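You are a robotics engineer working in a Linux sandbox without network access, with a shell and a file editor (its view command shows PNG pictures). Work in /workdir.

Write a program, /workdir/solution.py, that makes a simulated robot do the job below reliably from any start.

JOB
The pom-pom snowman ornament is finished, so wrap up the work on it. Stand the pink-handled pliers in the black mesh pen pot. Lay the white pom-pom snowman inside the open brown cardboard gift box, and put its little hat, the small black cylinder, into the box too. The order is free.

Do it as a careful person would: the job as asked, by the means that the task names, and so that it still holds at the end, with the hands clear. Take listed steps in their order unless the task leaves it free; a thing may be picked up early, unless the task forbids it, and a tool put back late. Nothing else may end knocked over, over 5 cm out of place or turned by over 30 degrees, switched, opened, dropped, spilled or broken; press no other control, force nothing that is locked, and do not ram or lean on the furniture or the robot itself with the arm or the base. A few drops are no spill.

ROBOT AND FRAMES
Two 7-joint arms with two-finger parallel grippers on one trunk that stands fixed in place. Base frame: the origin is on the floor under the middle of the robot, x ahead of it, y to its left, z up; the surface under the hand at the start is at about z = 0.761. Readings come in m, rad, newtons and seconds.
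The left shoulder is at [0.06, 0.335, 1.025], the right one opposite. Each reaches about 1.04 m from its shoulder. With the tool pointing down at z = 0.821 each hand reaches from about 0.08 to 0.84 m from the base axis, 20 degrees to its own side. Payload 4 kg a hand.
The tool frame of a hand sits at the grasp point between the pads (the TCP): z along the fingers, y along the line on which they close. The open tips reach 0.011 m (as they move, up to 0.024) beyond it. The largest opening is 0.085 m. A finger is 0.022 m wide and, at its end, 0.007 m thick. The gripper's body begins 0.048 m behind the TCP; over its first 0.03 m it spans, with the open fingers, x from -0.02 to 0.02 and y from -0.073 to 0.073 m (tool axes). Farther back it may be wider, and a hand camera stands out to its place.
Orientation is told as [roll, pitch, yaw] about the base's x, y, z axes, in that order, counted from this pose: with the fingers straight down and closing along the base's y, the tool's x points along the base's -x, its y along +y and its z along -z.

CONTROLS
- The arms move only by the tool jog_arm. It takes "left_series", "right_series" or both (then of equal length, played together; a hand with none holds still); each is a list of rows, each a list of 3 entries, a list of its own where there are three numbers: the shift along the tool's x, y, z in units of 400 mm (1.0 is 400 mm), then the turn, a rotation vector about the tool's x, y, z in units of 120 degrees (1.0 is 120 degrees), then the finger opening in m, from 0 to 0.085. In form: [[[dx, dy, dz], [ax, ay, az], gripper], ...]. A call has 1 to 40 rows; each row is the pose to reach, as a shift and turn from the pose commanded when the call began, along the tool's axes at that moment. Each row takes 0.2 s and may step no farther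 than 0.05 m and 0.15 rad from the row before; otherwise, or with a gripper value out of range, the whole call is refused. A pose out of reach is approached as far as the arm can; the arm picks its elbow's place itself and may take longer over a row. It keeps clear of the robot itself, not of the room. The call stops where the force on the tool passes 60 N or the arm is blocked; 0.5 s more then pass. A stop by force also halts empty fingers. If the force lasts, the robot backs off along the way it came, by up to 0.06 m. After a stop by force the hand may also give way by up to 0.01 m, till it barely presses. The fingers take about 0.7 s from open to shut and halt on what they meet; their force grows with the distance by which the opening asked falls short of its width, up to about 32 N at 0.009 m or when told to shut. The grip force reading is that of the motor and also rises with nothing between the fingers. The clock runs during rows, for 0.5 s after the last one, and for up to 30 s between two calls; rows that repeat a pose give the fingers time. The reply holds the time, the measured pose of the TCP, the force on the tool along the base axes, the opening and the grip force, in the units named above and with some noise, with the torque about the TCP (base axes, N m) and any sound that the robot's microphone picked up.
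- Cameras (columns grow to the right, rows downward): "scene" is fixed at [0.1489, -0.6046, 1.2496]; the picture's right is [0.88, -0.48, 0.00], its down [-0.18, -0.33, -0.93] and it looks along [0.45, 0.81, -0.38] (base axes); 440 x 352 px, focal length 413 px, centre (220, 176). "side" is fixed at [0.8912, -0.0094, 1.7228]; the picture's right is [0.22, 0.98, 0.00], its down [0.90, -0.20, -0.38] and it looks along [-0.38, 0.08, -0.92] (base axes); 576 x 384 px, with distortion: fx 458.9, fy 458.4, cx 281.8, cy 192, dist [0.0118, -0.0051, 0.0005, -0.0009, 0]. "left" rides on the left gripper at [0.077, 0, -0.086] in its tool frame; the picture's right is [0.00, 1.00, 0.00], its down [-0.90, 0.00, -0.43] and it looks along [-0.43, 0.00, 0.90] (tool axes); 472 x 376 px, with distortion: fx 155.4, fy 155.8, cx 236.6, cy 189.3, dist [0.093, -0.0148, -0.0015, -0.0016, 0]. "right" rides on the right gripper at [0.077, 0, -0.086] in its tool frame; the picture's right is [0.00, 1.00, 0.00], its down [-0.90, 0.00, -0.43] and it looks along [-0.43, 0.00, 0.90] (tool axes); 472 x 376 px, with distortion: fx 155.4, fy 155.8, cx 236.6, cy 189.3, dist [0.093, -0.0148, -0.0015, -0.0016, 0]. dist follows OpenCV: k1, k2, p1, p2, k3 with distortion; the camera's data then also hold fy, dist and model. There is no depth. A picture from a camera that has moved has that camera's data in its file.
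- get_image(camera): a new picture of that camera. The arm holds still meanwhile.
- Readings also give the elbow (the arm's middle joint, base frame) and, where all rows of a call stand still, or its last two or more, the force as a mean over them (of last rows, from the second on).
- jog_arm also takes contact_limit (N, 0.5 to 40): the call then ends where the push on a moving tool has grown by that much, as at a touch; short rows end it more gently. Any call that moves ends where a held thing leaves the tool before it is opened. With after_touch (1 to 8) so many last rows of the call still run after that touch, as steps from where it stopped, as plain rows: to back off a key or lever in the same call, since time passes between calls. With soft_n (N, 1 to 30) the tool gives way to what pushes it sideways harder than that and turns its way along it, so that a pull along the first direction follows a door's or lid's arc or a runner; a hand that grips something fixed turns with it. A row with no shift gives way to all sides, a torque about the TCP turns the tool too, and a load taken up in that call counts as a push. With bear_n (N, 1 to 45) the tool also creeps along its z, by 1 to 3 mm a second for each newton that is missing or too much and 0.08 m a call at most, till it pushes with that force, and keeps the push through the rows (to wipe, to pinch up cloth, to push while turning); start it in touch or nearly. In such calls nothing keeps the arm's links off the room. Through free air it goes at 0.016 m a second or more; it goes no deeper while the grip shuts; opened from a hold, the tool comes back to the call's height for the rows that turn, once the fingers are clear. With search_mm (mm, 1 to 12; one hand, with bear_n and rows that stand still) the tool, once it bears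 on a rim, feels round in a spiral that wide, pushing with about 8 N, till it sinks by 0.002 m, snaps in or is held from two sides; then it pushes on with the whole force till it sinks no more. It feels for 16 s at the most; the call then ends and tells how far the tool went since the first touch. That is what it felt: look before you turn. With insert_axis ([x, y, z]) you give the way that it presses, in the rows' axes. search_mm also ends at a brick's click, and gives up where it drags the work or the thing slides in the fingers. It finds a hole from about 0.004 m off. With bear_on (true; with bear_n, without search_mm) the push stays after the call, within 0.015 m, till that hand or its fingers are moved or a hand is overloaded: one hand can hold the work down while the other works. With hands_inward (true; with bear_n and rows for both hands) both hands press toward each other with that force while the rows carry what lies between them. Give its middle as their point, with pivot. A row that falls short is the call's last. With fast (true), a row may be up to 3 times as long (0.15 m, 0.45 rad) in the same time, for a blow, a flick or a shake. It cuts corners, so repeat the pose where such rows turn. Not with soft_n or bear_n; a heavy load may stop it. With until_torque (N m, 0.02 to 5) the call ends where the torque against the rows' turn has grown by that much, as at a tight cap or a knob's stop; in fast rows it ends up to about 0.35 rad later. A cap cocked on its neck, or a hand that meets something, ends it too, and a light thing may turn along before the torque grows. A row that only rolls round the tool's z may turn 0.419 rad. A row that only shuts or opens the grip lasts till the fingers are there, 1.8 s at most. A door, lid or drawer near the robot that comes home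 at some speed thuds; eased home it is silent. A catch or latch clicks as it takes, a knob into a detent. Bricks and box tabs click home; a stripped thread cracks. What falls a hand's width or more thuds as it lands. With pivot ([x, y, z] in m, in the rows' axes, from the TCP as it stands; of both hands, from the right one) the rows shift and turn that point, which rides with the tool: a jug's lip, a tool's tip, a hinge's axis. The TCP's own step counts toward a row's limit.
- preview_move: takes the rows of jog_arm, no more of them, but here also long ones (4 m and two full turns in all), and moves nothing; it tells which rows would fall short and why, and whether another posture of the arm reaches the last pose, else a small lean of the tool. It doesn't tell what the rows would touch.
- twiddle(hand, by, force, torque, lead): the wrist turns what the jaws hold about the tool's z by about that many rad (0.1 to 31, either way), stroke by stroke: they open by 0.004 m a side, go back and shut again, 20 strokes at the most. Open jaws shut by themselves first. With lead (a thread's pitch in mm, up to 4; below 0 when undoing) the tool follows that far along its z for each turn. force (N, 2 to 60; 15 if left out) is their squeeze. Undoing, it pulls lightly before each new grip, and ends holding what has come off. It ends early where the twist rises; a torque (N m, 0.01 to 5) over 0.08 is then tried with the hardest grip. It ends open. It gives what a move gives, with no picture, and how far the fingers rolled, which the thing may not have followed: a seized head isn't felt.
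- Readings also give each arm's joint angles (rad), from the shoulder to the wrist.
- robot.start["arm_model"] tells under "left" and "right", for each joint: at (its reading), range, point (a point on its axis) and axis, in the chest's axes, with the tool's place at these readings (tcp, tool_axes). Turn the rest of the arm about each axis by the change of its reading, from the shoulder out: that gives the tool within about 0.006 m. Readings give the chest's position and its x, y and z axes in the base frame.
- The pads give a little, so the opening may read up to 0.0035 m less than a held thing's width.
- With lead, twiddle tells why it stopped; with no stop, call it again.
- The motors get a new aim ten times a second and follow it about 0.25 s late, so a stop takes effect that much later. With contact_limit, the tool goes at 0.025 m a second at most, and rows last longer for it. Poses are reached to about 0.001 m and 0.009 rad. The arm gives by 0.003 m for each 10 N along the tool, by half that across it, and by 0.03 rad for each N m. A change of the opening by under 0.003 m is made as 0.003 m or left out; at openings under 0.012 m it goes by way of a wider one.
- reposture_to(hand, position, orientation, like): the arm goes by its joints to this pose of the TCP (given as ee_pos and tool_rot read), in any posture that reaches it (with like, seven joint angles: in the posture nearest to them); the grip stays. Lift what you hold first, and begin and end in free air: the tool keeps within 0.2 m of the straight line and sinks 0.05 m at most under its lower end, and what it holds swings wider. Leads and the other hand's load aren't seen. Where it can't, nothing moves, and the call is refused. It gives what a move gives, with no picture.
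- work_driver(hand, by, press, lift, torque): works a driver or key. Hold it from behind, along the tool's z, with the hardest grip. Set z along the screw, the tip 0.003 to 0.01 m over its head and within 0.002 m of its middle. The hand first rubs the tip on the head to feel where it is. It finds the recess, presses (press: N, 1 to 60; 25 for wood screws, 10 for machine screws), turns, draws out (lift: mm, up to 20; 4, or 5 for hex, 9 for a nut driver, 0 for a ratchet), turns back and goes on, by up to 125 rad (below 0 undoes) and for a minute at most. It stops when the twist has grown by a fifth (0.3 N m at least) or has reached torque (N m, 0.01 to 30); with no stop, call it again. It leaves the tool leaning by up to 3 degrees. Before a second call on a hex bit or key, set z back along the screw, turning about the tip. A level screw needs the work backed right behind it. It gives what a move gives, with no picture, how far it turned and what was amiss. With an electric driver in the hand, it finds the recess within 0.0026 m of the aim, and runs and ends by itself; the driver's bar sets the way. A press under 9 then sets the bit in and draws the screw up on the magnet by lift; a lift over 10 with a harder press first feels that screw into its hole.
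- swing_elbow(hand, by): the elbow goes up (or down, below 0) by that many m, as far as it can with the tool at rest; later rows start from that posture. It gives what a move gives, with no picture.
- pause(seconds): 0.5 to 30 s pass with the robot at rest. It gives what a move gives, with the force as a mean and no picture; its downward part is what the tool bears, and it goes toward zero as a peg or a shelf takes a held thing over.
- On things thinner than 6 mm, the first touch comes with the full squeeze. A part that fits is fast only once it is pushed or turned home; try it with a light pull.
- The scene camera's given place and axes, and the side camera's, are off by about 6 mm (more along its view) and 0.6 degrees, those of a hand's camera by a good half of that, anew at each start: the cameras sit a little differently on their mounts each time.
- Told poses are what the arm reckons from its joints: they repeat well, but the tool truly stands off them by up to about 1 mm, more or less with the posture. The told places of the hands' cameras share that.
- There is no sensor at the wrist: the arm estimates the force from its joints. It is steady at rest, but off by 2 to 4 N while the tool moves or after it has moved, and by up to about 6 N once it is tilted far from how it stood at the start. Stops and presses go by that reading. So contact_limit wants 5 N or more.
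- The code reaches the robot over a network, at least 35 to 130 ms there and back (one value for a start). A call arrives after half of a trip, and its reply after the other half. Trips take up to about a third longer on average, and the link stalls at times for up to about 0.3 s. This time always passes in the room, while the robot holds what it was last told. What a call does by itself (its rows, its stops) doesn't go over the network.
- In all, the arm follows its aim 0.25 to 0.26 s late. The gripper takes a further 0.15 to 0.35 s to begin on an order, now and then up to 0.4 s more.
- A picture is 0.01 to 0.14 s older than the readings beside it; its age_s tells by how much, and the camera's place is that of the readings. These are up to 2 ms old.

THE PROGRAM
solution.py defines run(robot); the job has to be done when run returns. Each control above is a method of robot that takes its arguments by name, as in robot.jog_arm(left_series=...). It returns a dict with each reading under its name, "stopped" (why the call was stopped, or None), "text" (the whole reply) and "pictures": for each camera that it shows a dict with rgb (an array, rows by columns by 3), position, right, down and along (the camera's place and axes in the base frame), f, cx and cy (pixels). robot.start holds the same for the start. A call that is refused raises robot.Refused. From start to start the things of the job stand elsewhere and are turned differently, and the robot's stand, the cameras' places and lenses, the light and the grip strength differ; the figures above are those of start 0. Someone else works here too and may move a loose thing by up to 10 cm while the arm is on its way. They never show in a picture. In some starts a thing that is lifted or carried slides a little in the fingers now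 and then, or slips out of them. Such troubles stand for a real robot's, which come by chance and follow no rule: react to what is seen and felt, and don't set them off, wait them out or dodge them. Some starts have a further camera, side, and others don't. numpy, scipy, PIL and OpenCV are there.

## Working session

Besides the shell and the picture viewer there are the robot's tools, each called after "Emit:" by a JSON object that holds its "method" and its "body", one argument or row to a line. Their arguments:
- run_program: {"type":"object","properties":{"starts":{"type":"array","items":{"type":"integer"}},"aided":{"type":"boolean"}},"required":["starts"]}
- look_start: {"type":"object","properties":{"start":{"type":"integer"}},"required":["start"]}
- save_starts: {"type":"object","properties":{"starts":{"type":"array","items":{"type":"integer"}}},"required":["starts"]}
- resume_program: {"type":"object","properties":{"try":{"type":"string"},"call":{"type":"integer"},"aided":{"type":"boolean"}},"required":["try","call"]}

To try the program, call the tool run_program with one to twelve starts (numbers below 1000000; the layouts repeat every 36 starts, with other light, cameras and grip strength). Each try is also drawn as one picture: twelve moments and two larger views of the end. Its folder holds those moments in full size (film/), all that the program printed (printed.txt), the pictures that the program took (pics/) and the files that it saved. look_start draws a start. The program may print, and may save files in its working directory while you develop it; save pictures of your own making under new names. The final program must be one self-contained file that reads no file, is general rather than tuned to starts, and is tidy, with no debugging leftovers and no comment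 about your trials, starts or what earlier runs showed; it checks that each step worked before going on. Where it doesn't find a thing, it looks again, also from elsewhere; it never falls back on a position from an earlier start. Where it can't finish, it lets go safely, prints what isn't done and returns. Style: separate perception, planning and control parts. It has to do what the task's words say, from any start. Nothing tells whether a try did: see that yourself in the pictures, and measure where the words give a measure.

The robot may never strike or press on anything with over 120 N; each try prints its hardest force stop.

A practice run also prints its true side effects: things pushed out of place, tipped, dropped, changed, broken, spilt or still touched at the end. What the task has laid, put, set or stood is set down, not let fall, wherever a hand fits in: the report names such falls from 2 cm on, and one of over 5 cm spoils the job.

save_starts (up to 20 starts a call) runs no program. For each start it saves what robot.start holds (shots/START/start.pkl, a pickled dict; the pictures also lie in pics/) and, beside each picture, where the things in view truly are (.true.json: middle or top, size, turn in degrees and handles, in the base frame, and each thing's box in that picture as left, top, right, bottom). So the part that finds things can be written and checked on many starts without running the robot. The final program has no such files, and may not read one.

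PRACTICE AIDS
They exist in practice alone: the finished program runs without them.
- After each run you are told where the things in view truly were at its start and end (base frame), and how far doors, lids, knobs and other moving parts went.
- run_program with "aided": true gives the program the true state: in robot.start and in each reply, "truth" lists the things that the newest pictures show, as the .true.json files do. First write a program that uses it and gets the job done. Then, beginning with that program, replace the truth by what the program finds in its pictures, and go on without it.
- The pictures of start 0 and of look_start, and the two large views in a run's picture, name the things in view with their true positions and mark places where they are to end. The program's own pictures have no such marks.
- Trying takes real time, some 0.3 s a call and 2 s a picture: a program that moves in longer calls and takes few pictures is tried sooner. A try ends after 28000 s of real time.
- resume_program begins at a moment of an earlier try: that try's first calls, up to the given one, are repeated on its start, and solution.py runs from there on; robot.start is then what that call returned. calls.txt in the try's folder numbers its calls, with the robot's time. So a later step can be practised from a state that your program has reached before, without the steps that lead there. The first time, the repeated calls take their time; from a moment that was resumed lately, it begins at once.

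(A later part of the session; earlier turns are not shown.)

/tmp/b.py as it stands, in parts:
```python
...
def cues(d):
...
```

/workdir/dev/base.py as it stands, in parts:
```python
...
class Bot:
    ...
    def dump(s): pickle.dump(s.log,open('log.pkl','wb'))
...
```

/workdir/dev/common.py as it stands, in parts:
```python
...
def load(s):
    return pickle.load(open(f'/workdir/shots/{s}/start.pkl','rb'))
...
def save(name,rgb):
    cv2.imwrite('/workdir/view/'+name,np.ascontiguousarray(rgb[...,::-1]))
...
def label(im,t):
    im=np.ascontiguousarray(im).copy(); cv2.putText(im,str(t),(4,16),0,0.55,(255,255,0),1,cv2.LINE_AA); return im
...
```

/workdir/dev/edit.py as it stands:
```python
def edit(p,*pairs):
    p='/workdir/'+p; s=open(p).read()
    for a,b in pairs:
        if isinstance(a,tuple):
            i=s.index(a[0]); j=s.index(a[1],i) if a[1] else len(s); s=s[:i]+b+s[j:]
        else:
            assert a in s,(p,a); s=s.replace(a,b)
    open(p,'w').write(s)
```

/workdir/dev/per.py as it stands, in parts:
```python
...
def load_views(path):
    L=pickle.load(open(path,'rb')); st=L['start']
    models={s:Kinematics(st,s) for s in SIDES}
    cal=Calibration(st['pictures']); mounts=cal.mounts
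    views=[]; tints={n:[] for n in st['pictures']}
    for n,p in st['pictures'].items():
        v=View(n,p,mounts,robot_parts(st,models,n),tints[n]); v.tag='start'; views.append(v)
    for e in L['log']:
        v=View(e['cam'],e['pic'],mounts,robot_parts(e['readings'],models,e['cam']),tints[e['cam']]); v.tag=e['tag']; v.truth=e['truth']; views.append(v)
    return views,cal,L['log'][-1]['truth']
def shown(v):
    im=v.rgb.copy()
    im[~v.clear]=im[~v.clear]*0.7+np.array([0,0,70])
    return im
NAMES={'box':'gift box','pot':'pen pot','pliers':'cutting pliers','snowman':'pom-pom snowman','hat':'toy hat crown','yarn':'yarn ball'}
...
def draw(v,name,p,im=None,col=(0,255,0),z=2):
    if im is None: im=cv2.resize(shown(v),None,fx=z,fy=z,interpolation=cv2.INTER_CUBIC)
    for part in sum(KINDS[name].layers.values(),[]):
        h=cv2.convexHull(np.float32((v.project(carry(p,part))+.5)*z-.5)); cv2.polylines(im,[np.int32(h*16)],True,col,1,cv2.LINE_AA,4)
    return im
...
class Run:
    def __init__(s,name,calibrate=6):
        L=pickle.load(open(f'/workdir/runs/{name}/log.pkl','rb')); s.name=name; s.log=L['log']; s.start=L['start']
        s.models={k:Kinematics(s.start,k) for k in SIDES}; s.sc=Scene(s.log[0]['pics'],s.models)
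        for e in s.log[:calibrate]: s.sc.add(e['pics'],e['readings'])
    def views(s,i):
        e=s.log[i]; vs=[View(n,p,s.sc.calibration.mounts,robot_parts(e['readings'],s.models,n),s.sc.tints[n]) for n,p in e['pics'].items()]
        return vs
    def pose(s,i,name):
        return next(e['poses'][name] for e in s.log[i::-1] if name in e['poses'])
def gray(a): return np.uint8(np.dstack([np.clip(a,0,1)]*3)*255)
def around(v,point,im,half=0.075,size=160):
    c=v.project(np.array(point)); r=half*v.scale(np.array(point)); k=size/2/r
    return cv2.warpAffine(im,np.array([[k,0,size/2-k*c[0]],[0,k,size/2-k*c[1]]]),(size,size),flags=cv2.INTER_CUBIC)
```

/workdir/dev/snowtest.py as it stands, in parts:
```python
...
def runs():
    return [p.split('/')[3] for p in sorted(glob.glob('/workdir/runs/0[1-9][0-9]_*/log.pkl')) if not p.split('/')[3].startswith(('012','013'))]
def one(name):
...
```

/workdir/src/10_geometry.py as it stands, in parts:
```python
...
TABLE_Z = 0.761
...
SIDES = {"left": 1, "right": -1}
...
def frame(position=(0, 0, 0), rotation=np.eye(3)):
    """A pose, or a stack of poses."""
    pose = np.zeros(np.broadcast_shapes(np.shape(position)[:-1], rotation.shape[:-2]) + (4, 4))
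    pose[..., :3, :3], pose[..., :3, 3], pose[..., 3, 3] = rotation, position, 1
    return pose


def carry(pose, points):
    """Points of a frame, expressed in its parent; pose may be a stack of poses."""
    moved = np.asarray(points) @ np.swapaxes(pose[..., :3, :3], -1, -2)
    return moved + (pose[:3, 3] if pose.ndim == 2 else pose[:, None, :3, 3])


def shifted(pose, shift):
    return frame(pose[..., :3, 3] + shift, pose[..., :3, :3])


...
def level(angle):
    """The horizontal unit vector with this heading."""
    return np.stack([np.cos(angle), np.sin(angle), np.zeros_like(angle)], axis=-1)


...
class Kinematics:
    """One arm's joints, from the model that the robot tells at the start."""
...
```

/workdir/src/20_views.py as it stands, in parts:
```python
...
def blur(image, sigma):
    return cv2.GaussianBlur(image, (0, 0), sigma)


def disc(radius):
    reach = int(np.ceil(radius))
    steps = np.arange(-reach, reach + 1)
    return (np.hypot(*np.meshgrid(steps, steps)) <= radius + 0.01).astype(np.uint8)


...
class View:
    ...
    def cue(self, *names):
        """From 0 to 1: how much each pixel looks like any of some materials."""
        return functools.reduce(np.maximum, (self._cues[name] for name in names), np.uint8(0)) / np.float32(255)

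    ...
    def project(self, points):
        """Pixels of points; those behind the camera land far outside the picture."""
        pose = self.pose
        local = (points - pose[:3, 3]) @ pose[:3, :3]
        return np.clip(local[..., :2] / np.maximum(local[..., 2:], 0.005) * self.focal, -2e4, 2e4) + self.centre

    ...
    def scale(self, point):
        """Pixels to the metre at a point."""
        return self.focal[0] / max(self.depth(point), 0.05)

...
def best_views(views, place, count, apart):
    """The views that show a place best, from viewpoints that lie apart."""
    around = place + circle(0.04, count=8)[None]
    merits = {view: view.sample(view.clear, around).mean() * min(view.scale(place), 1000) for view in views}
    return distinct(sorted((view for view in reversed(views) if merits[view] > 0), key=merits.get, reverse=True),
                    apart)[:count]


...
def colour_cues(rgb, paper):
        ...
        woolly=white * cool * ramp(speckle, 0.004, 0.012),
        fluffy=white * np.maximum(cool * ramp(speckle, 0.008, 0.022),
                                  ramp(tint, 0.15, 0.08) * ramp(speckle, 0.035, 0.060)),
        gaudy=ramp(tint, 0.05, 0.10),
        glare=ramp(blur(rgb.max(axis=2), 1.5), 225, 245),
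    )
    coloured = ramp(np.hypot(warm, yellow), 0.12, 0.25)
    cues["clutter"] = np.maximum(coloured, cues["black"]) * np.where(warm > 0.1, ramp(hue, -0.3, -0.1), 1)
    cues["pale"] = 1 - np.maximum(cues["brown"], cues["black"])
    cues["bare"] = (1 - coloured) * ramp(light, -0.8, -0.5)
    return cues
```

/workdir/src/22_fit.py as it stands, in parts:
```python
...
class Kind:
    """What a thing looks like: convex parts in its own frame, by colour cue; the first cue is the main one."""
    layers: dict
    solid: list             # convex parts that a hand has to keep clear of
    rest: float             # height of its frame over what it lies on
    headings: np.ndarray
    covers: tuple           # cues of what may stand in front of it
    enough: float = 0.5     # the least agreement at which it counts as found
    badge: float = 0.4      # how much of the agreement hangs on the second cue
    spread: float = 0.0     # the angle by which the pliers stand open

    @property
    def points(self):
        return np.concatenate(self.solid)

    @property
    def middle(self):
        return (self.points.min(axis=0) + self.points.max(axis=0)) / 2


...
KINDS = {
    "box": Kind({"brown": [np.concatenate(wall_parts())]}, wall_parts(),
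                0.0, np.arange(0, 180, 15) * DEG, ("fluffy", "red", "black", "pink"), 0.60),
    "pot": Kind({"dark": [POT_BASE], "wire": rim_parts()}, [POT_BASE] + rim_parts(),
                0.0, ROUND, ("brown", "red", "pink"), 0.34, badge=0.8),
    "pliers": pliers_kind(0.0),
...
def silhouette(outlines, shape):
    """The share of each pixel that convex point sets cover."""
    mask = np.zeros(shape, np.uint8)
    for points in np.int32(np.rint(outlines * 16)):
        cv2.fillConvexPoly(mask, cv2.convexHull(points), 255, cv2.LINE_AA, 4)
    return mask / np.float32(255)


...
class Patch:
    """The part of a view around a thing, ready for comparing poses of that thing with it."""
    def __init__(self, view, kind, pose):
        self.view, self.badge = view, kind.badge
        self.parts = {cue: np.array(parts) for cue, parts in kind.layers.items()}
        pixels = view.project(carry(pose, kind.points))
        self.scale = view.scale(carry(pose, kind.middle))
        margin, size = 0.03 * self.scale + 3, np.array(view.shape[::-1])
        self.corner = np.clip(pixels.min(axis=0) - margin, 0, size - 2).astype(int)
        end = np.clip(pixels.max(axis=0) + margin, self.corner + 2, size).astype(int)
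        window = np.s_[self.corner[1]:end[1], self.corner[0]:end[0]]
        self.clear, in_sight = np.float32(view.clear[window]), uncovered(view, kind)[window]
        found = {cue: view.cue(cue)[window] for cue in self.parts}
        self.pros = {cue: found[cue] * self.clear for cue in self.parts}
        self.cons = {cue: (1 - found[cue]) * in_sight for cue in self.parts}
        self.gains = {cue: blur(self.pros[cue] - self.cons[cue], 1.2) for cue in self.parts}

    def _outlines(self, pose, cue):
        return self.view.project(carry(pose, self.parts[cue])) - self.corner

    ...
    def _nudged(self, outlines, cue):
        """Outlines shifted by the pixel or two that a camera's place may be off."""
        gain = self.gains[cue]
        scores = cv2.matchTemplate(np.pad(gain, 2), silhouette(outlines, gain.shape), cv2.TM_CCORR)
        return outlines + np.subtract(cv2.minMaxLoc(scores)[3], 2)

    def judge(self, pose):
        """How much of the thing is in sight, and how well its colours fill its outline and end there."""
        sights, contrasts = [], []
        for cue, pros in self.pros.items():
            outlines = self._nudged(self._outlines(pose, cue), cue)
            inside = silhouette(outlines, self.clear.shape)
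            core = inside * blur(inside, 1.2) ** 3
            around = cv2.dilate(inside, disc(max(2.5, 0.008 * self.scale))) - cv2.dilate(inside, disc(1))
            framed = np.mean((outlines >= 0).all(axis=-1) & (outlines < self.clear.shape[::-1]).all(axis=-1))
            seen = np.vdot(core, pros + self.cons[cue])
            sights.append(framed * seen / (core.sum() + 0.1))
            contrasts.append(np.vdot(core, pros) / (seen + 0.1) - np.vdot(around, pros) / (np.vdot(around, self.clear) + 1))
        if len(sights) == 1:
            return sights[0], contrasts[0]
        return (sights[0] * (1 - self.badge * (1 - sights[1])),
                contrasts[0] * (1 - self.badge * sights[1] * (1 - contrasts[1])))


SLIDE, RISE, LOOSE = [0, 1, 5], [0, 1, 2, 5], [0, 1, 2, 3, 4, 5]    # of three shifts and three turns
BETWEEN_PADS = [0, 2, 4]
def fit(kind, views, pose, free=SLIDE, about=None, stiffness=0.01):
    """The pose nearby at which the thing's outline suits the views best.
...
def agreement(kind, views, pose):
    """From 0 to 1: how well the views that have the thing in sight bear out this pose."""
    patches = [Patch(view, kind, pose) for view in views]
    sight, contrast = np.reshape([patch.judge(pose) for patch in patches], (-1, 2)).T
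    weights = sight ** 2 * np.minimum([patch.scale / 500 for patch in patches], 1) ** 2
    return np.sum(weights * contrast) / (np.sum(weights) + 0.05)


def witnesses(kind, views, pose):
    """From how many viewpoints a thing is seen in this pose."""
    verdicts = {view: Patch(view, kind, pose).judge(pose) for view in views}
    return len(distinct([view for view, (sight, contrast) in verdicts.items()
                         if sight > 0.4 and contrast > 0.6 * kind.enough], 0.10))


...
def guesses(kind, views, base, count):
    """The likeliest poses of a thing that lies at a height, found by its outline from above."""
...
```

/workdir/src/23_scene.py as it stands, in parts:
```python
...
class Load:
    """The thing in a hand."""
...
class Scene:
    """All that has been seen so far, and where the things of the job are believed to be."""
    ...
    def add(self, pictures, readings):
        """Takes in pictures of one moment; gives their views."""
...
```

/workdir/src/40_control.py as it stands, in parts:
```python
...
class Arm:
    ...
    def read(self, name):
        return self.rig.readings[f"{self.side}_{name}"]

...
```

```bash
cd /workdir && cat > /tmp/a.py <<'E'
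exec(open('/workdir/dev/per.py').read())
R=Run('015_start9'); k=KINDS['pot']; p=frame([0.868,0.011,TABLE_Z]); pt=carry(p,k.middle)
a=[];b=[];c=[]
for i,cams in ((2,['left','side']),(4,['right']),(95,['left']),(96,['left','scene','side']),(98,['left']),(99,['left']),(100,['left'])):
    for v in R.views(i):
        if v.name not in cams: continue
        s,ct=Patch(v,k,p).judge(p)
        a.append(label(around(v,pt,draw(v,'pot',p,z=1) if 0 else shown(v),0.09,150),f'{i} {v.name[:2]} {s:.2f} {ct:.2f}')); b.append(around(v,pt,gray(v.cue('dark')),0.09,150)); c.append(around(v,pt,gray(v.cue('wire')),0.09,150))
save('a.png',np.vstack([np.hstack(l) for l in (a,b,c)]))
E
python /tmp/a.py
```

```text
(no output)
```

View /workdir/view/a.png

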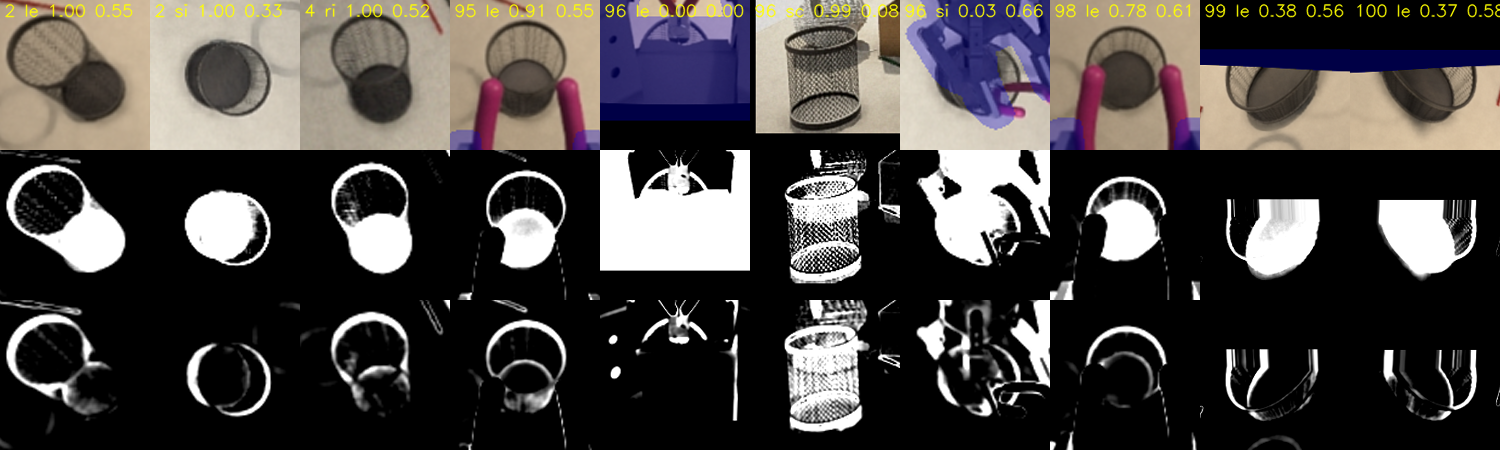

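```bash
cd /workdir && cat > dev/viewstats.py <<'E'
# per-view verdicts at the believed (and true) places of resting things, and at shifted places
exec(open('/workdir/dev/per.py').read())
from multiprocessing import Pool
WHICH=sys.argv[1].split(',')
def runs():
    return [p.split('/')[3] for p in sorted(glob.glob('/workdir/runs/0[1-9][0-9]_*/log.pkl')) if not p.split('/')[3].startswith(('012','013'))]
def one(name):
    L=pickle.load(open(f'/workdir/runs/{name}/log.pkl','rb')); st=L['start']; log=L['log']
    sc=Scene(log[0]['pics'],{k:Kinematics(st,k) for k in SIDES}); out=[]; first={}
    for i,e in enumerate(log[:60]):
        sc.load=Load(e['load']['name'],e['load']['side'],e['load']['in_hand']) if e['load'] else None
        vs=sc.add(e['pics'],e['readings']); sc.views=sc.views[-20:]
        for n in WHICH:
            t=e['truth'].get(NAMES[n])
            if t is None: continue
            first.setdefault(n,t['centre'])
            if n not in e['poses'] or np.abs(np.subtract(t['centre'],first[n])).max()>0.003: continue
            p=e['poses'][n]; k=KINDS[n]
            if np.linalg.norm((carry(p,k.middle)-t['centre'])[:2])>0.016: continue
            for v in vs:
                P=Patch(v,k,p); s,c=P.judge(p)
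                if s<0.45 or P.scale<250: continue
                off=[np.mean([Patch(v,k,q).judge(q)[1] for q in (shifted(p,d*level(a)) for a in (0.3,2.4,4.5))]) for d in (0.02,0.06)]
                out.append((n,'hand' if v.name in SIDES else v.name,name,i,v.name,s,c,P.scale,*off))
    return out
with Pool(2) as P: R=sum(P.map(one,runs(),1),[])
pickle.dump(R,open('/tmp/viewstats.pkl','wb')); np.set_printoptions(precision=2)
for n in WHICH:
    for cam in ('hand','scene','side'):
        S=[r for r in R if r[0]==n and r[1]==cam]
        if not S: continue
        A=np.array([r[5:] for r in S]); print(n,cam,len(S),'contrast p0,2,10,50',np.percentile(A[:,1],[0,2,10,50]),'off20 p50,90',np.percentile(A[:,3],[50,90]),'off60 p50,98',np.percentile(A[:,4],[50,98]),'need',round(0.4*KINDS[n].enough,2),KINDS[n].enough)
        seen=set(); print('     ',[(r[2],r[3],round(float(r[5]),2),round(float(r[6]),2)) for r in sorted(S,key=lambda r:r[6]) if r[2] not in seen and not seen.add(r[2])][:5])
E
time python dev/viewstats.py box,pot,pliers,snowman,hat
```

```text
box hand 573 contrast p0,2,10,50 [0.77 0.81 0.89 0.97] off20 p50,90 [0.49 0.58] off60 p50,98 [0.16 0.29] need 0.24 0.6
      [('011_start33', 59, 0.46, 0.77), ('010_start18', 58, 0.64, 0.8), ('010_start14', 37, 0.48, 0.81), ('015_start15', 26, 0.8, 0.82), ('014_start7', 39, 0.74, 0.82)]
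box scene 404 contrast p0,2,10,50 [0.82 0.86 0.9  0.95] off20 p50,90 [0.67 0.81] off60 p50,98 [0.29 0.5 ] need 0.24 0.6
      [('010_start13', 40, 0.93, 0.82), ('014_start2', 37, 0.69, 0.86), ('015_start12', 32, 0.82, 0.87), ('014_start6', 36, 0.81, 0.88), ('015_start11', 26, 0.98, 0.89)]
box side 283 contrast p0,2,10,50 [0.79 0.79 0.8  0.88] off20 p50,90 [0.45 0.59] off60 p50,98 [0.16 0.31] need 0.24 0.6
      [('015_start25', 33, 0.65, 0.79), ('010_start18', 56, 0.74, 0.79), ('014_start4', 39, 0.48, 0.79), ('014_start2', 42, 0.62, 0.81), ('015_start21', 25, 0.57, 0.82)]
pot hand 125 contrast p0,2,10,50 [0.26 0.29 0.38 0.52] off20 p50,90 [0.14 0.3 ] off60 p50,98 [-0.01  0.06] need 0.14 0.34
      [('014_start33', 43, 0.5, 0.26), ('010_start13', 41, 0.49, 0.26), ('015_start21', 49, 0.9, 0.29), ('015_start23', 33, 0.45, 0.3), ('011_start33', 29, 0.53, 0.31)]
pot scene 251 contrast p0,2,10,50 [0.09 0.1  0.1  0.48] off20 p50,90 [0.14 0.28] off60 p50,98 [0.   0.03] need 0.14 0.34
      [('015_start9', 31, 1.0, 0.09), ('015_start15', 10, 1.0, 0.19), ('011_start5', 33, 0.98, 0.29), ('015_start25', 32, 1.0, 0.33), ('014_start4', 39, 0.71, 0.34)]
pot side 224 contrast p0,2,10,50 [0.13 0.21 0.3  0.37] off20 p50,90 [0.09 0.14] off60 p50,98 [-0.    0.02] need 0.14 0.34
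      [('014_start4', 22, 0.83, 0.13), ('015_start21', 44, 1.0, 0.2), ('015_start19', 32, 1.0, 0.23), ('011_start2', 57, 1.0, 0.27), ('014_start2', 31, 1.0, 0.28)]
pliers hand 351 contrast p0,2,10,50 [0.43 0.58 0.65 0.81] off20 p50,90 [0.03 0.14] off60 p50,98 [0.03 0.19] need 0.2 0.5
      [('011_start34', 16, 1.0, 0.43), ('015_start22', 33, 1.0, 0.55), ('015_start16', 32, 1.0, 0.56), ('015_start23', 30, 1.0, 0.57), ('010_start14', 42, 0.57, 0.57)]
pliers scene 175 contrast p0,2,10,50 [0.57 0.59 0.61 0.71] off20 p50,90 [0.29 0.42] off60 p50,98 [0.05 0.15] need 0.2 0.5
      [('010_start13', 7, 0.96, 0.57), ('010_start18', 10, 1.0, 0.57), ('015_start22', 7, 0.99, 0.57), ('011_start18', 9, 1.0, 0.58), ('015_start15', 26, 0.78, 0.59)]
pliers side 156 contrast p0,2,10,50 [0.65 0.67 0.77 0.86] off20 p50,90 [0.05 0.1 ] off60 p50,98 [0.03 0.07] need 0.2 0.5
      [('015_start22', 29, 0.99, 0.65), ('014_start7', 23, 0.7, 0.67), ('014_start4', 11, 0.46, 0.73), ('011_start2', 10, 1.0, 0.76), ('014_start33', 26, 0.56, 0.77)]
snowman hand 220 contrast p0,2,10,50 [0.57 0.62 0.7  0.81] off20 p50,90 [0.29 0.41] off60 p50,98 [0.   0.31] need 0.14 0.36
      [('015_start12', 5, 0.67, 0.57), ('014_start4', 9, 0.66, 0.57), ('014_start6', 5, 0.71, 0.6), ('015_start20', 5, 0.64, 0.61), ('010_start14', 9, 0.68, 0.61)]
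snowman scene 68 contrast p0,2,10,50 [0.59 0.61 0.72 0.84] off20 p50,90 [0.52 0.67] off60 p50,98 [0.29 0.61] need 0.14 0.36
      [('015_start22', 7, 0.52, 0.59), ('015_start11', 15, 0.7, 0.66), ('014_start33', 15, 0.68, 0.68), ('011_start33', 15, 0.68, 0.72), ('015_start20', 15, 0.67, 0.72)]
snowman side 30 contrast p0,2,10,50 [0.53 0.54 0.64 0.81] off20 p50,90 [0.33 0.39] off60 p50,98 [-0.03  0.14] need 0.14 0.36
      [('014_start6', 15, 0.74, 0.53), ('015_start20', 10, 0.67, 0.55), ('015_start16', 18, 0.78, 0.65), ('014_start2', 9, 0.73, 0.67), ('015_start22', 13, 0.75, 0.68)]
hat hand 114 contrast p0,2,10,50 [0.28 0.49 0.76 0.86] off20 p50,90 [0.04 0.09] off60 p50,98 [0.   0.17] need 0.2 0.5
      [('015_start20', 8, 1.0, 0.28), ('014_start4', 7, 1.0, 0.49), ('015_start9', 8, 1.0, 0.53), ('011_start33', 8, 1.0, 0.66), ('015_start16', 5, 1.0, 0.7)]
real	2m24.357s
user	4m36.230s
sys	0m3.814s
```

```bash
cd /workdir && python - <<'E' &&
import sys; sys.path.insert(0,'/workdir/dev')
from edit import edit
edit('src/22_fit.py',
('    spread: float = 0.0     # the angle by which the pliers stand open\n','    spread: float = 0.0     # the angle by which the pliers stand open\n    meshed: bool = False    # whether half-transparent walls join its parts\n'),
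('0.34, badge=0.8)','0.34, badge=0.8, meshed=True)'),
('        found = {cue: view.cue(cue)[window] for cue in self.parts}\n','        found = {cue: view.cue(cue)[window] for cue in self.parts}\n'),
('        self.view, self.badge = view, kind.badge\n','        self.view, self.kind = view, kind\n'),
(('        sights, contrasts = [], []\n','SLIDE, RISE, LOOSE'),'''        sights, contrasts, badge = [], [], self.kind.badge
        walls = self.view.project(carry(pose, self.kind.points))[None] - self.corner
        walls = silhouette(walls[:int(self.kind.meshed)], self.clear.shape)
        for cue, pros in self.pros.items():
            outlines = self._nudged(self._outlines(pose, cue), cue)
            inside = silhouette(outlines, self.clear.shape)
            core = inside * blur(inside, 1.2) ** 3
            around = (cv2.dilate(inside, disc(max(2.5, 0.008 * self.scale)))
                      * (1 - cv2.dilate(np.maximum(inside, walls), disc(1))))
            framed = np.mean((outlines >= 0).all(axis=-1) & (outlines < self.clear.shape[::-1]).all(axis=-1))
            seen, seen_around = np.vdot(core, pros + self.cons[cue]), np.vdot(around, self.clear)
            sights.append(framed * seen / (core.sum() + 0.1))
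            contrasts.append(np.vdot(core, pros) / (seen + 0.1) - np.vdot(around, pros) / (seen_around + 1))
        if len(sights) == 1:
            return sights[0], contrasts[0]
        return sights[0] * (1 - badge * (1 - sights[1])), contrasts[0] * (1 - badge * sights[1] * (1 - contrasts[1]))


'''))
E
grep -n "\.badge" src/*.py; time python dev/viewstats.py box,pot,pliers,snowman,hat
```

```text
src/22_fit.py:139:        sights, contrasts, badge = [], [], self.kind.badge
box hand 573 contrast p0,2,10,50 [0.77 0.81 0.89 0.97] off20 p50,90 [0.49 0.58] off60 p50,98 [0.16 0.29] need 0.24 0.6
      [('011_start33', 59, 0.46, 0.77), ('010_start18', 58, 0.64, 0.8), ('010_start14', 37, 0.48, 0.81), ('015_start15', 26, 0.8, 0.82), ('014_start7', 39, 0.74, 0.82)]
box scene 404 contrast p0,2,10,50 [0.82 0.86 0.9  0.95] off20 p50,90 [0.67 0.81] off60 p50,98 [0.29 0.5 ] need 0.24 0.6
      [('010_start13', 40, 0.93, 0.82), ('014_start2', 37, 0.69, 0.86), ('015_start12', 32, 0.82, 0.87), ('014_start6', 36, 0.81, 0.88), ('015_start11', 26, 0.98, 0.89)]
box side 283 contrast p0,2,10,50 [0.79 0.79 0.8  0.88] off20 p50,90 [0.45 0.59] off60 p50,98 [0.16 0.31] need 0.24 0.6
      [('015_start25', 33, 0.65, 0.79), ('010_start18', 56, 0.74, 0.79), ('014_start4', 39, 0.48, 0.79), ('014_start2', 42, 0.62, 0.81), ('015_start21', 25, 0.57, 0.82)]
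pot hand 125 contrast p0,2,10,50 [0.38 0.42 0.51 0.75] off20 p50,90 [0.14 0.32] off60 p50,98 [-0.03  0.07] need 0.14 0.34
      [('014_start33', 33, 0.97, 0.38), ('011_start18', 43, 0.99, 0.42), ('011_start33', 27, 1.0, 0.45), ('014_start10', 33, 0.82, 0.46), ('015_start21', 44, 0.79, 0.47)]
pot scene 251 contrast p0,2,10,50 [0.22 0.24 0.28 0.91] off20 p50,90 [0.13 0.32] off60 p50,98 [-0.02  0.04] need 0.14 0.34
      [('015_start9', 55, 1.0, 0.22), ('015_start15', 15, 1.0, 0.53), ('014_start33', 31, 1.0, 0.55), ('015_start25', 32, 1.0, 0.58), ('011_start33', 15, 1.0, 0.59)]
pot side 224 contrast p0,2,10,50 [0.22 0.32 0.43 0.5 ] off20 p50,90 [0.07 0.11] off60 p50,98 [-0.03  0.01] need 0.14 0.34
      [('015_start21', 44, 1.0, 0.22), ('014_start4', 33, 1.0, 0.29), ('015_start19', 15, 1.0, 0.33), ('015_start12', 10, 1.0, 0.39), ('010_start34', 35, 1.0, 0.42)]
pliers hand 351 contrast p0,2,10,50 [0.43 0.58 0.65 0.81] off20 p50,90 [0.03 0.14] off60 p50,98 [0.03 0.19] need 0.2 0.5
      [('011_start34', 16, 1.0, 0.43), ('015_start22', 33, 1.0, 0.55), ('015_start16', 32, 1.0, 0.56), ('015_start23', 30, 1.0, 0.57), ('010_start14', 42, 0.57, 0.57)]
pliers scene 175 contrast p0,2,10,50 [0.57 0.59 0.61 0.71] off20 p50,90 [0.29 0.42] off60 p50,98 [0.05 0.15] need 0.2 0.5
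      [('010_start13', 7, 0.96, 0.57), ('010_start18', 10, 1.0, 0.57), ('015_start22', 7, 0.99, 0.57), ('011_start18', 9, 1.0, 0.58), ('015_start15', 26, 0.78, 0.59)]
pliers side 156 contrast p0,2,10,50 [0.65 0.67 0.77 0.86] off20 p50,90 [0.05 0.1 ] off60 p50,98 [0.03 0.07] need 0.2 0.5
      [('015_start22', 29, 0.99, 0.65), ('014_start7', 23, 0.7, 0.67), ('014_start4', 11, 0.46, 0.73), ('011_start2', 10, 1.0, 0.76), ('014_start33', 26, 0.56, 0.77)]
snowman hand 220 contrast p0,2,10,50 [0.57 0.62 0.7  0.81] off20 p50,90 [0.29 0.41] off60 p50,98 [0.   0.31] need 0.14 0.36
      [('015_start12', 5, 0.67, 0.57), ('014_start4', 9, 0.66, 0.57), ('014_start6', 5, 0.71, 0.6), ('015_start20', 5, 0.64, 0.61), ('010_start14', 9, 0.68, 0.61)]
snowman scene 68 contrast p0,2,10,50 [0.59 0.61 0.72 0.84] off20 p50,90 [0.52 0.67] off60 p50,98 [0.29 0.61] need 0.14 0.36
      [('015_start22', 7, 0.52, 0.59), ('015_start11', 15, 0.7, 0.66), ('014_start33', 15, 0.68, 0.68), ('011_start33', 15, 0.68, 0.72), ('015_start20', 15, 0.67, 0.72)]
snowman side 30 contrast p0,2,10,50 [0.53 0.54 0.64 0.81] off20 p50,90 [0.33 0.39] off60 p50,98 [-0.03  0.14] need 0.14 0.36
      [('014_start6', 15, 0.74, 0.53), ('015_start20', 10, 0.67, 0.55), ('015_start16', 18, 0.78, 0.65), ('014_start2', 9, 0.73, 0.67), ('015_start22', 13, 0.75, 0.68)]
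hat hand 114 contrast p0,2,10,50 [0.28 0.49 0.76 0.86] off20 p50,90 [0.04 0.09] off60 p50,98 [0.   0.17] need 0.2 0.5
      [('015_start20', 8, 1.0, 0.28), ('014_start4', 7, 1.0, 0.49), ('015_start9', 8, 1.0, 0.53), ('011_start33', 8, 1.0, 0.66), ('015_start16', 5, 1.0, 0.7)]
real	2m22.255s
user	4m31.610s
sys	0m4.107s
```

```bash
cd /workdir && cat > /tmp/a.py <<'E'
exec(open('/workdir/dev/per.py').read())
k=KINDS['pot']; a=[];b=[];c=[]
for name,i,cam in (('015_start9',55,'scene'),('015_start15',15,'scene'),('015_start21',44,'side'),('014_start4',33,'side'),('015_start19',15,'side'),('014_start33',33,'left'),('011_start18',43,'left'),('015_start21',44,'left'),('015_start20',8,'right'),('014_start4',7,'right')):
    R=Run(name,min(i,25)); n='hat' if i<9 else 'pot'; p=R.pose(i,n); k=KINDS[n]; pt=carry(p,k.middle); h=0.09 if n=='pot' else 0.04
    v=next((v for v in R.views(i) if v.name==cam),R.views(i)[0]); s,ct=Patch(v,k,p).judge(p)
    im=shown(v); 
    a.append(label(around(v,pt,im,h,150),f'{name[4:]} {ct:.2f}')); cs=list(k.layers)
    for l,cue in ((b,cs[0]),(c,cs[-1])):
        g=around(v,pt,gray(v.cue(cue)),h,150); r=h*v.scale(pt); cc=v.project(pt)
        for part in k.layers[cue]: cv2.polylines(g,[np.int32(cv2.convexHull(np.float32((v.project(carry(p,part))-cc)*75/r+75)))],True,(255,0,0),1)
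        l.append(g)
save('a.png',np.vstack([np.hstack(l) for l in (a,b,c)]))
E
python /tmp/a.py
```

```text
(no output)
```

View /workdir/view/a.png

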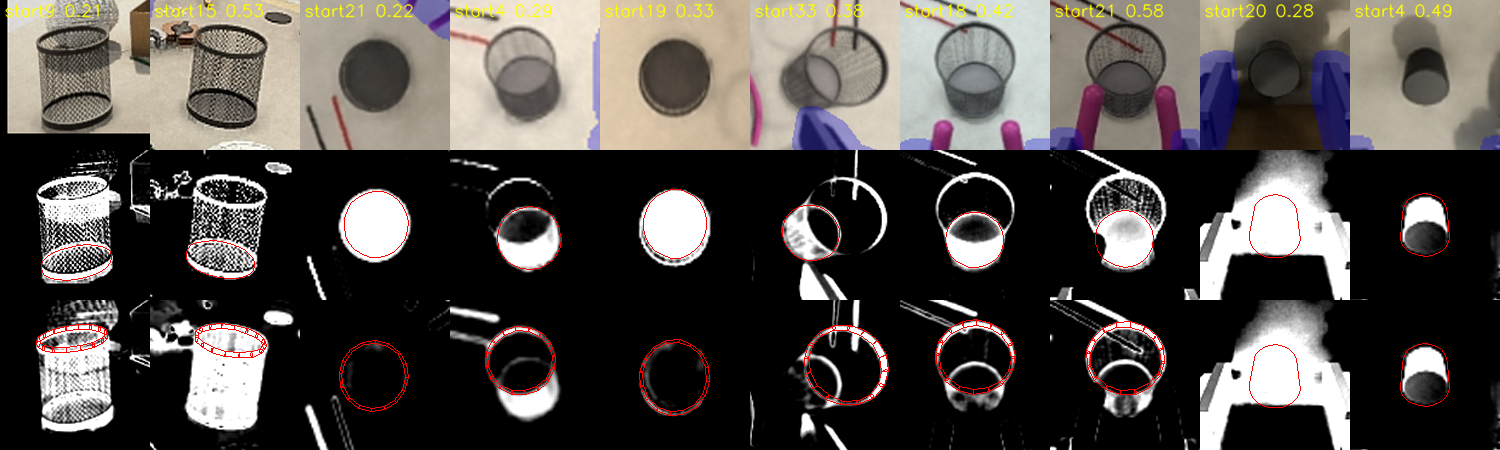

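```bash
cd /workdir && cat > dev/pottest.py <<'E'
exec(open('/workdir/dev/per.py').read())
from multiprocessing import Pool
def runs():
    return [p.split('/')[3] for p in sorted(glob.glob('/workdir/runs/0[1-9][0-9]_*/log.pkl')) if not p.split('/')[3].startswith(('012','013'))]
def one(name):
    L=pickle.load(open(f'/workdir/runs/{name}/log.pkl','rb')); st=L['start']; log=L['log']; k=KINDS['pot']
    sc=Scene(log[0]['pics'],{k:Kinematics(st,k) for k in SIDES}); T={}
    for e in log: T={**e['truth'],**T}
    for i,e in enumerate(log):
        if i>0 and 'survey' not in e['tag']: break
        sc.add(e['pics'],e['readings'])
    t=np.array(T['pen pot']['centre']); C=[]
    for g in guesses(k,sc.views,TABLE_Z,5):
        near=best_views(sc.views,carry(g,k.middle),10,0.04)
        if near: p=fit(k,near,g); C.append((agreement(k,near,p),witnesses(k,near,p),(p[:2,3]-t[:2])*1e3,p))
    good=[c for c in C if np.linalg.norm(c[2])<15]; bad=[c for c in C if np.linalg.norm(c[2])>50]
    g=max(good,key=lambda c:c[0]) if good else (0,0,np.zeros(2),None); b=max(bad,key=lambda c:c[0])
    return name,g[0],g[1],g[2],b[0],b[1],np.rint(b[3][:2,3]*1e3)
with Pool(2) as P: R=P.map(one,runs(),1)
np.set_printoptions(precision=2)
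print('true',np.sort([r[1] for r in R])); print('witn',np.sort([r[2] for r in R])); print('err',np.sort([np.linalg.norm(r[3]) for r in R]).round(1)); print('false',np.sort([r[4] for r in R]))
print([(r[0],round(float(r[4]),2),r[5],r[6].tolist()) for r in sorted(R,key=lambda r:-r[4])[:5]]); print([r[0] for r in sorted(R,key=lambda r:r[1])[:4]])
E
echo base; python dev/pottest.py; cp src/20_views.py /tmp/20.bak; cp src/22_fit.py /tmp/22.bak; grep -n '"dark"\|"wire"' src/*.py
python - <<'E'
import sys; sys.path.insert(0,'/workdir/dev')
from edit import edit
edit('src/20_views.py',('    cues["pale"] =','''    dark, wire = cues["dark"], cues["wire"]
    cues["dark"], cues["wire"] = np.maximum(dark, wire), np.maximum(wire, dark - cv2.erode(dark, disc(3)))
    cues["pale"] ='''))
E
echo both; python dev/pottest.py; python dev/viewstats.py pot
```

```text
base
true [0.51 0.6  0.61 0.62 0.67 0.68 0.68 0.69 0.7  0.7  0.7  0.71 0.72 0.74 0.74 0.74 0.76 0.76 0.76 0.76 0.76 0.76 0.76 0.77 0.78 0.79 0.79 0.79 0.8  0.81]
witn [2 3 3 3 3 3 4 4 4 5 5 5 5 5 5 5 5 5 5 5 6 6 6 6 6 6 6 6 6 6]
err [0.4 0.5 0.5 0.7 1.  1.2 1.3 1.4 1.5 1.5 1.6 1.6 1.6 1.7 1.7 1.7 2.1 2.8 2.9 3.  3.  3.5 3.5 3.7 3.8 3.9 4.2 4.7 4.9 5.6]
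false [0.1  0.12 0.12 0.13 0.13 0.13 0.14 0.15 0.15 0.15 0.16 0.17 0.17 0.17 0.21 0.22 0.23 0.23 0.24 0.25 0.29 0.29 0.31 0.31 0.32 0.32 0.32 0.33 0.36 0.36]
[('011_start1', 0.36, 0, [700.0, -68.0]), ('015_start20', 0.36, 0, [621.0, -56.0]), ('015_start9', 0.33, 0, [710.0, -78.0]), ('014_start8', 0.32, 0, [698.0, -57.0]), ('011_start33', 0.32, 0, [696.0, -142.0])]
['015_start21', '011_start34', '015_start9', '010_start34']
src/22_fit.py:65:    "pot": Kind({"dark": [POT_BASE], "wire": rim_parts()}, [POT_BASE] + rim_parts(),
both
true [0.65 0.65 0.67 0.67 0.71 0.71 0.72 0.73 0.73 0.73 0.75 0.76 0.76 0.77 0.77 0.77 0.77 0.78 0.78 0.79 0.79 0.79 0.8  0.81 0.81 0.82 0.83 0.83 0.86 0.87]
witn [2 3 3 3 3 3 4 4 4 5 5 5 5 5 5 5 5 5 5 5 6 6 6 6 6 6 6 6 6 6]
err [0.4 0.5 0.5 0.6 0.8 1.  1.3 1.3 1.4 1.5 1.5 1.5 1.5 1.7 1.7 1.8 1.8 2.1 2.9 2.9 3.1 3.3 3.5 3.5 3.6 3.8 4.1 5.  5.5 6.1]
false [0.12 0.13 0.14 0.15 0.15 0.15 0.15 0.15 0.16 0.17 0.17 0.17 0.17 0.2  0.2  0.22 0.23 0.23 0.25 0.28 0.28 0.29 0.33 0.34 0.34 0.35 0.35 0.36 0.39 0.39]
[('014_start8', 0.39, 0, [696.0, -63.0]), ('011_start1', 0.39, 0, [699.0, -70.0]), ('015_start11', 0.36, 0, [699.0, -58.0]), ('010_start13', 0.35, 0, [556.0, 478.0]), ('015_start20', 0.35, 1, [622.0, -56.0])]
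['015_start9', '010_start14', '010_start34', '011_start34']
pot hand 125 contrast p0,2,10,50 [0.43 0.46 0.54 0.76] off20 p50,90 [0.15 0.32] off60 p50,98 [-0.03  0.07] need 0.14 0.34
      [('014_start33', 33, 0.97, 0.43), ('011_start33', 27, 1.0, 0.47), ('011_start18', 43, 0.99, 0.47), ('015_start21', 44, 0.79, 0.49), ('014_start10', 33, 0.82, 0.51)]
pot scene 251 contrast p0,2,10,50 [0.31 0.32 0.36 0.9 ] off20 p50,90 [0.14 0.31] off60 p50,98 [-0.02  0.04] need 0.14 0.34
      [('015_start9', 55, 1.0, 0.31), ('014_start33', 31, 1.0, 0.56), ('011_start33', 15, 1.0, 0.6), ('015_start25', 10, 1.0, 0.63), ('014_start10', 36, 0.81, 0.65)]
pot side 224 contrast p0,2,10,50 [0.31 0.4  0.52 0.61] off20 p50,90 [0.09 0.17] off60 p50,98 [-0.03  0.01] need 0.14 0.34
      [('014_start4', 33, 1.0, 0.31), ('011_start18', 32, 1.0, 0.5), ('011_start1', 10, 1.0, 0.51), ('010_start18', 46, 1.0, 0.51), ('011_start2', 26, 1.0, 0.52)]
```

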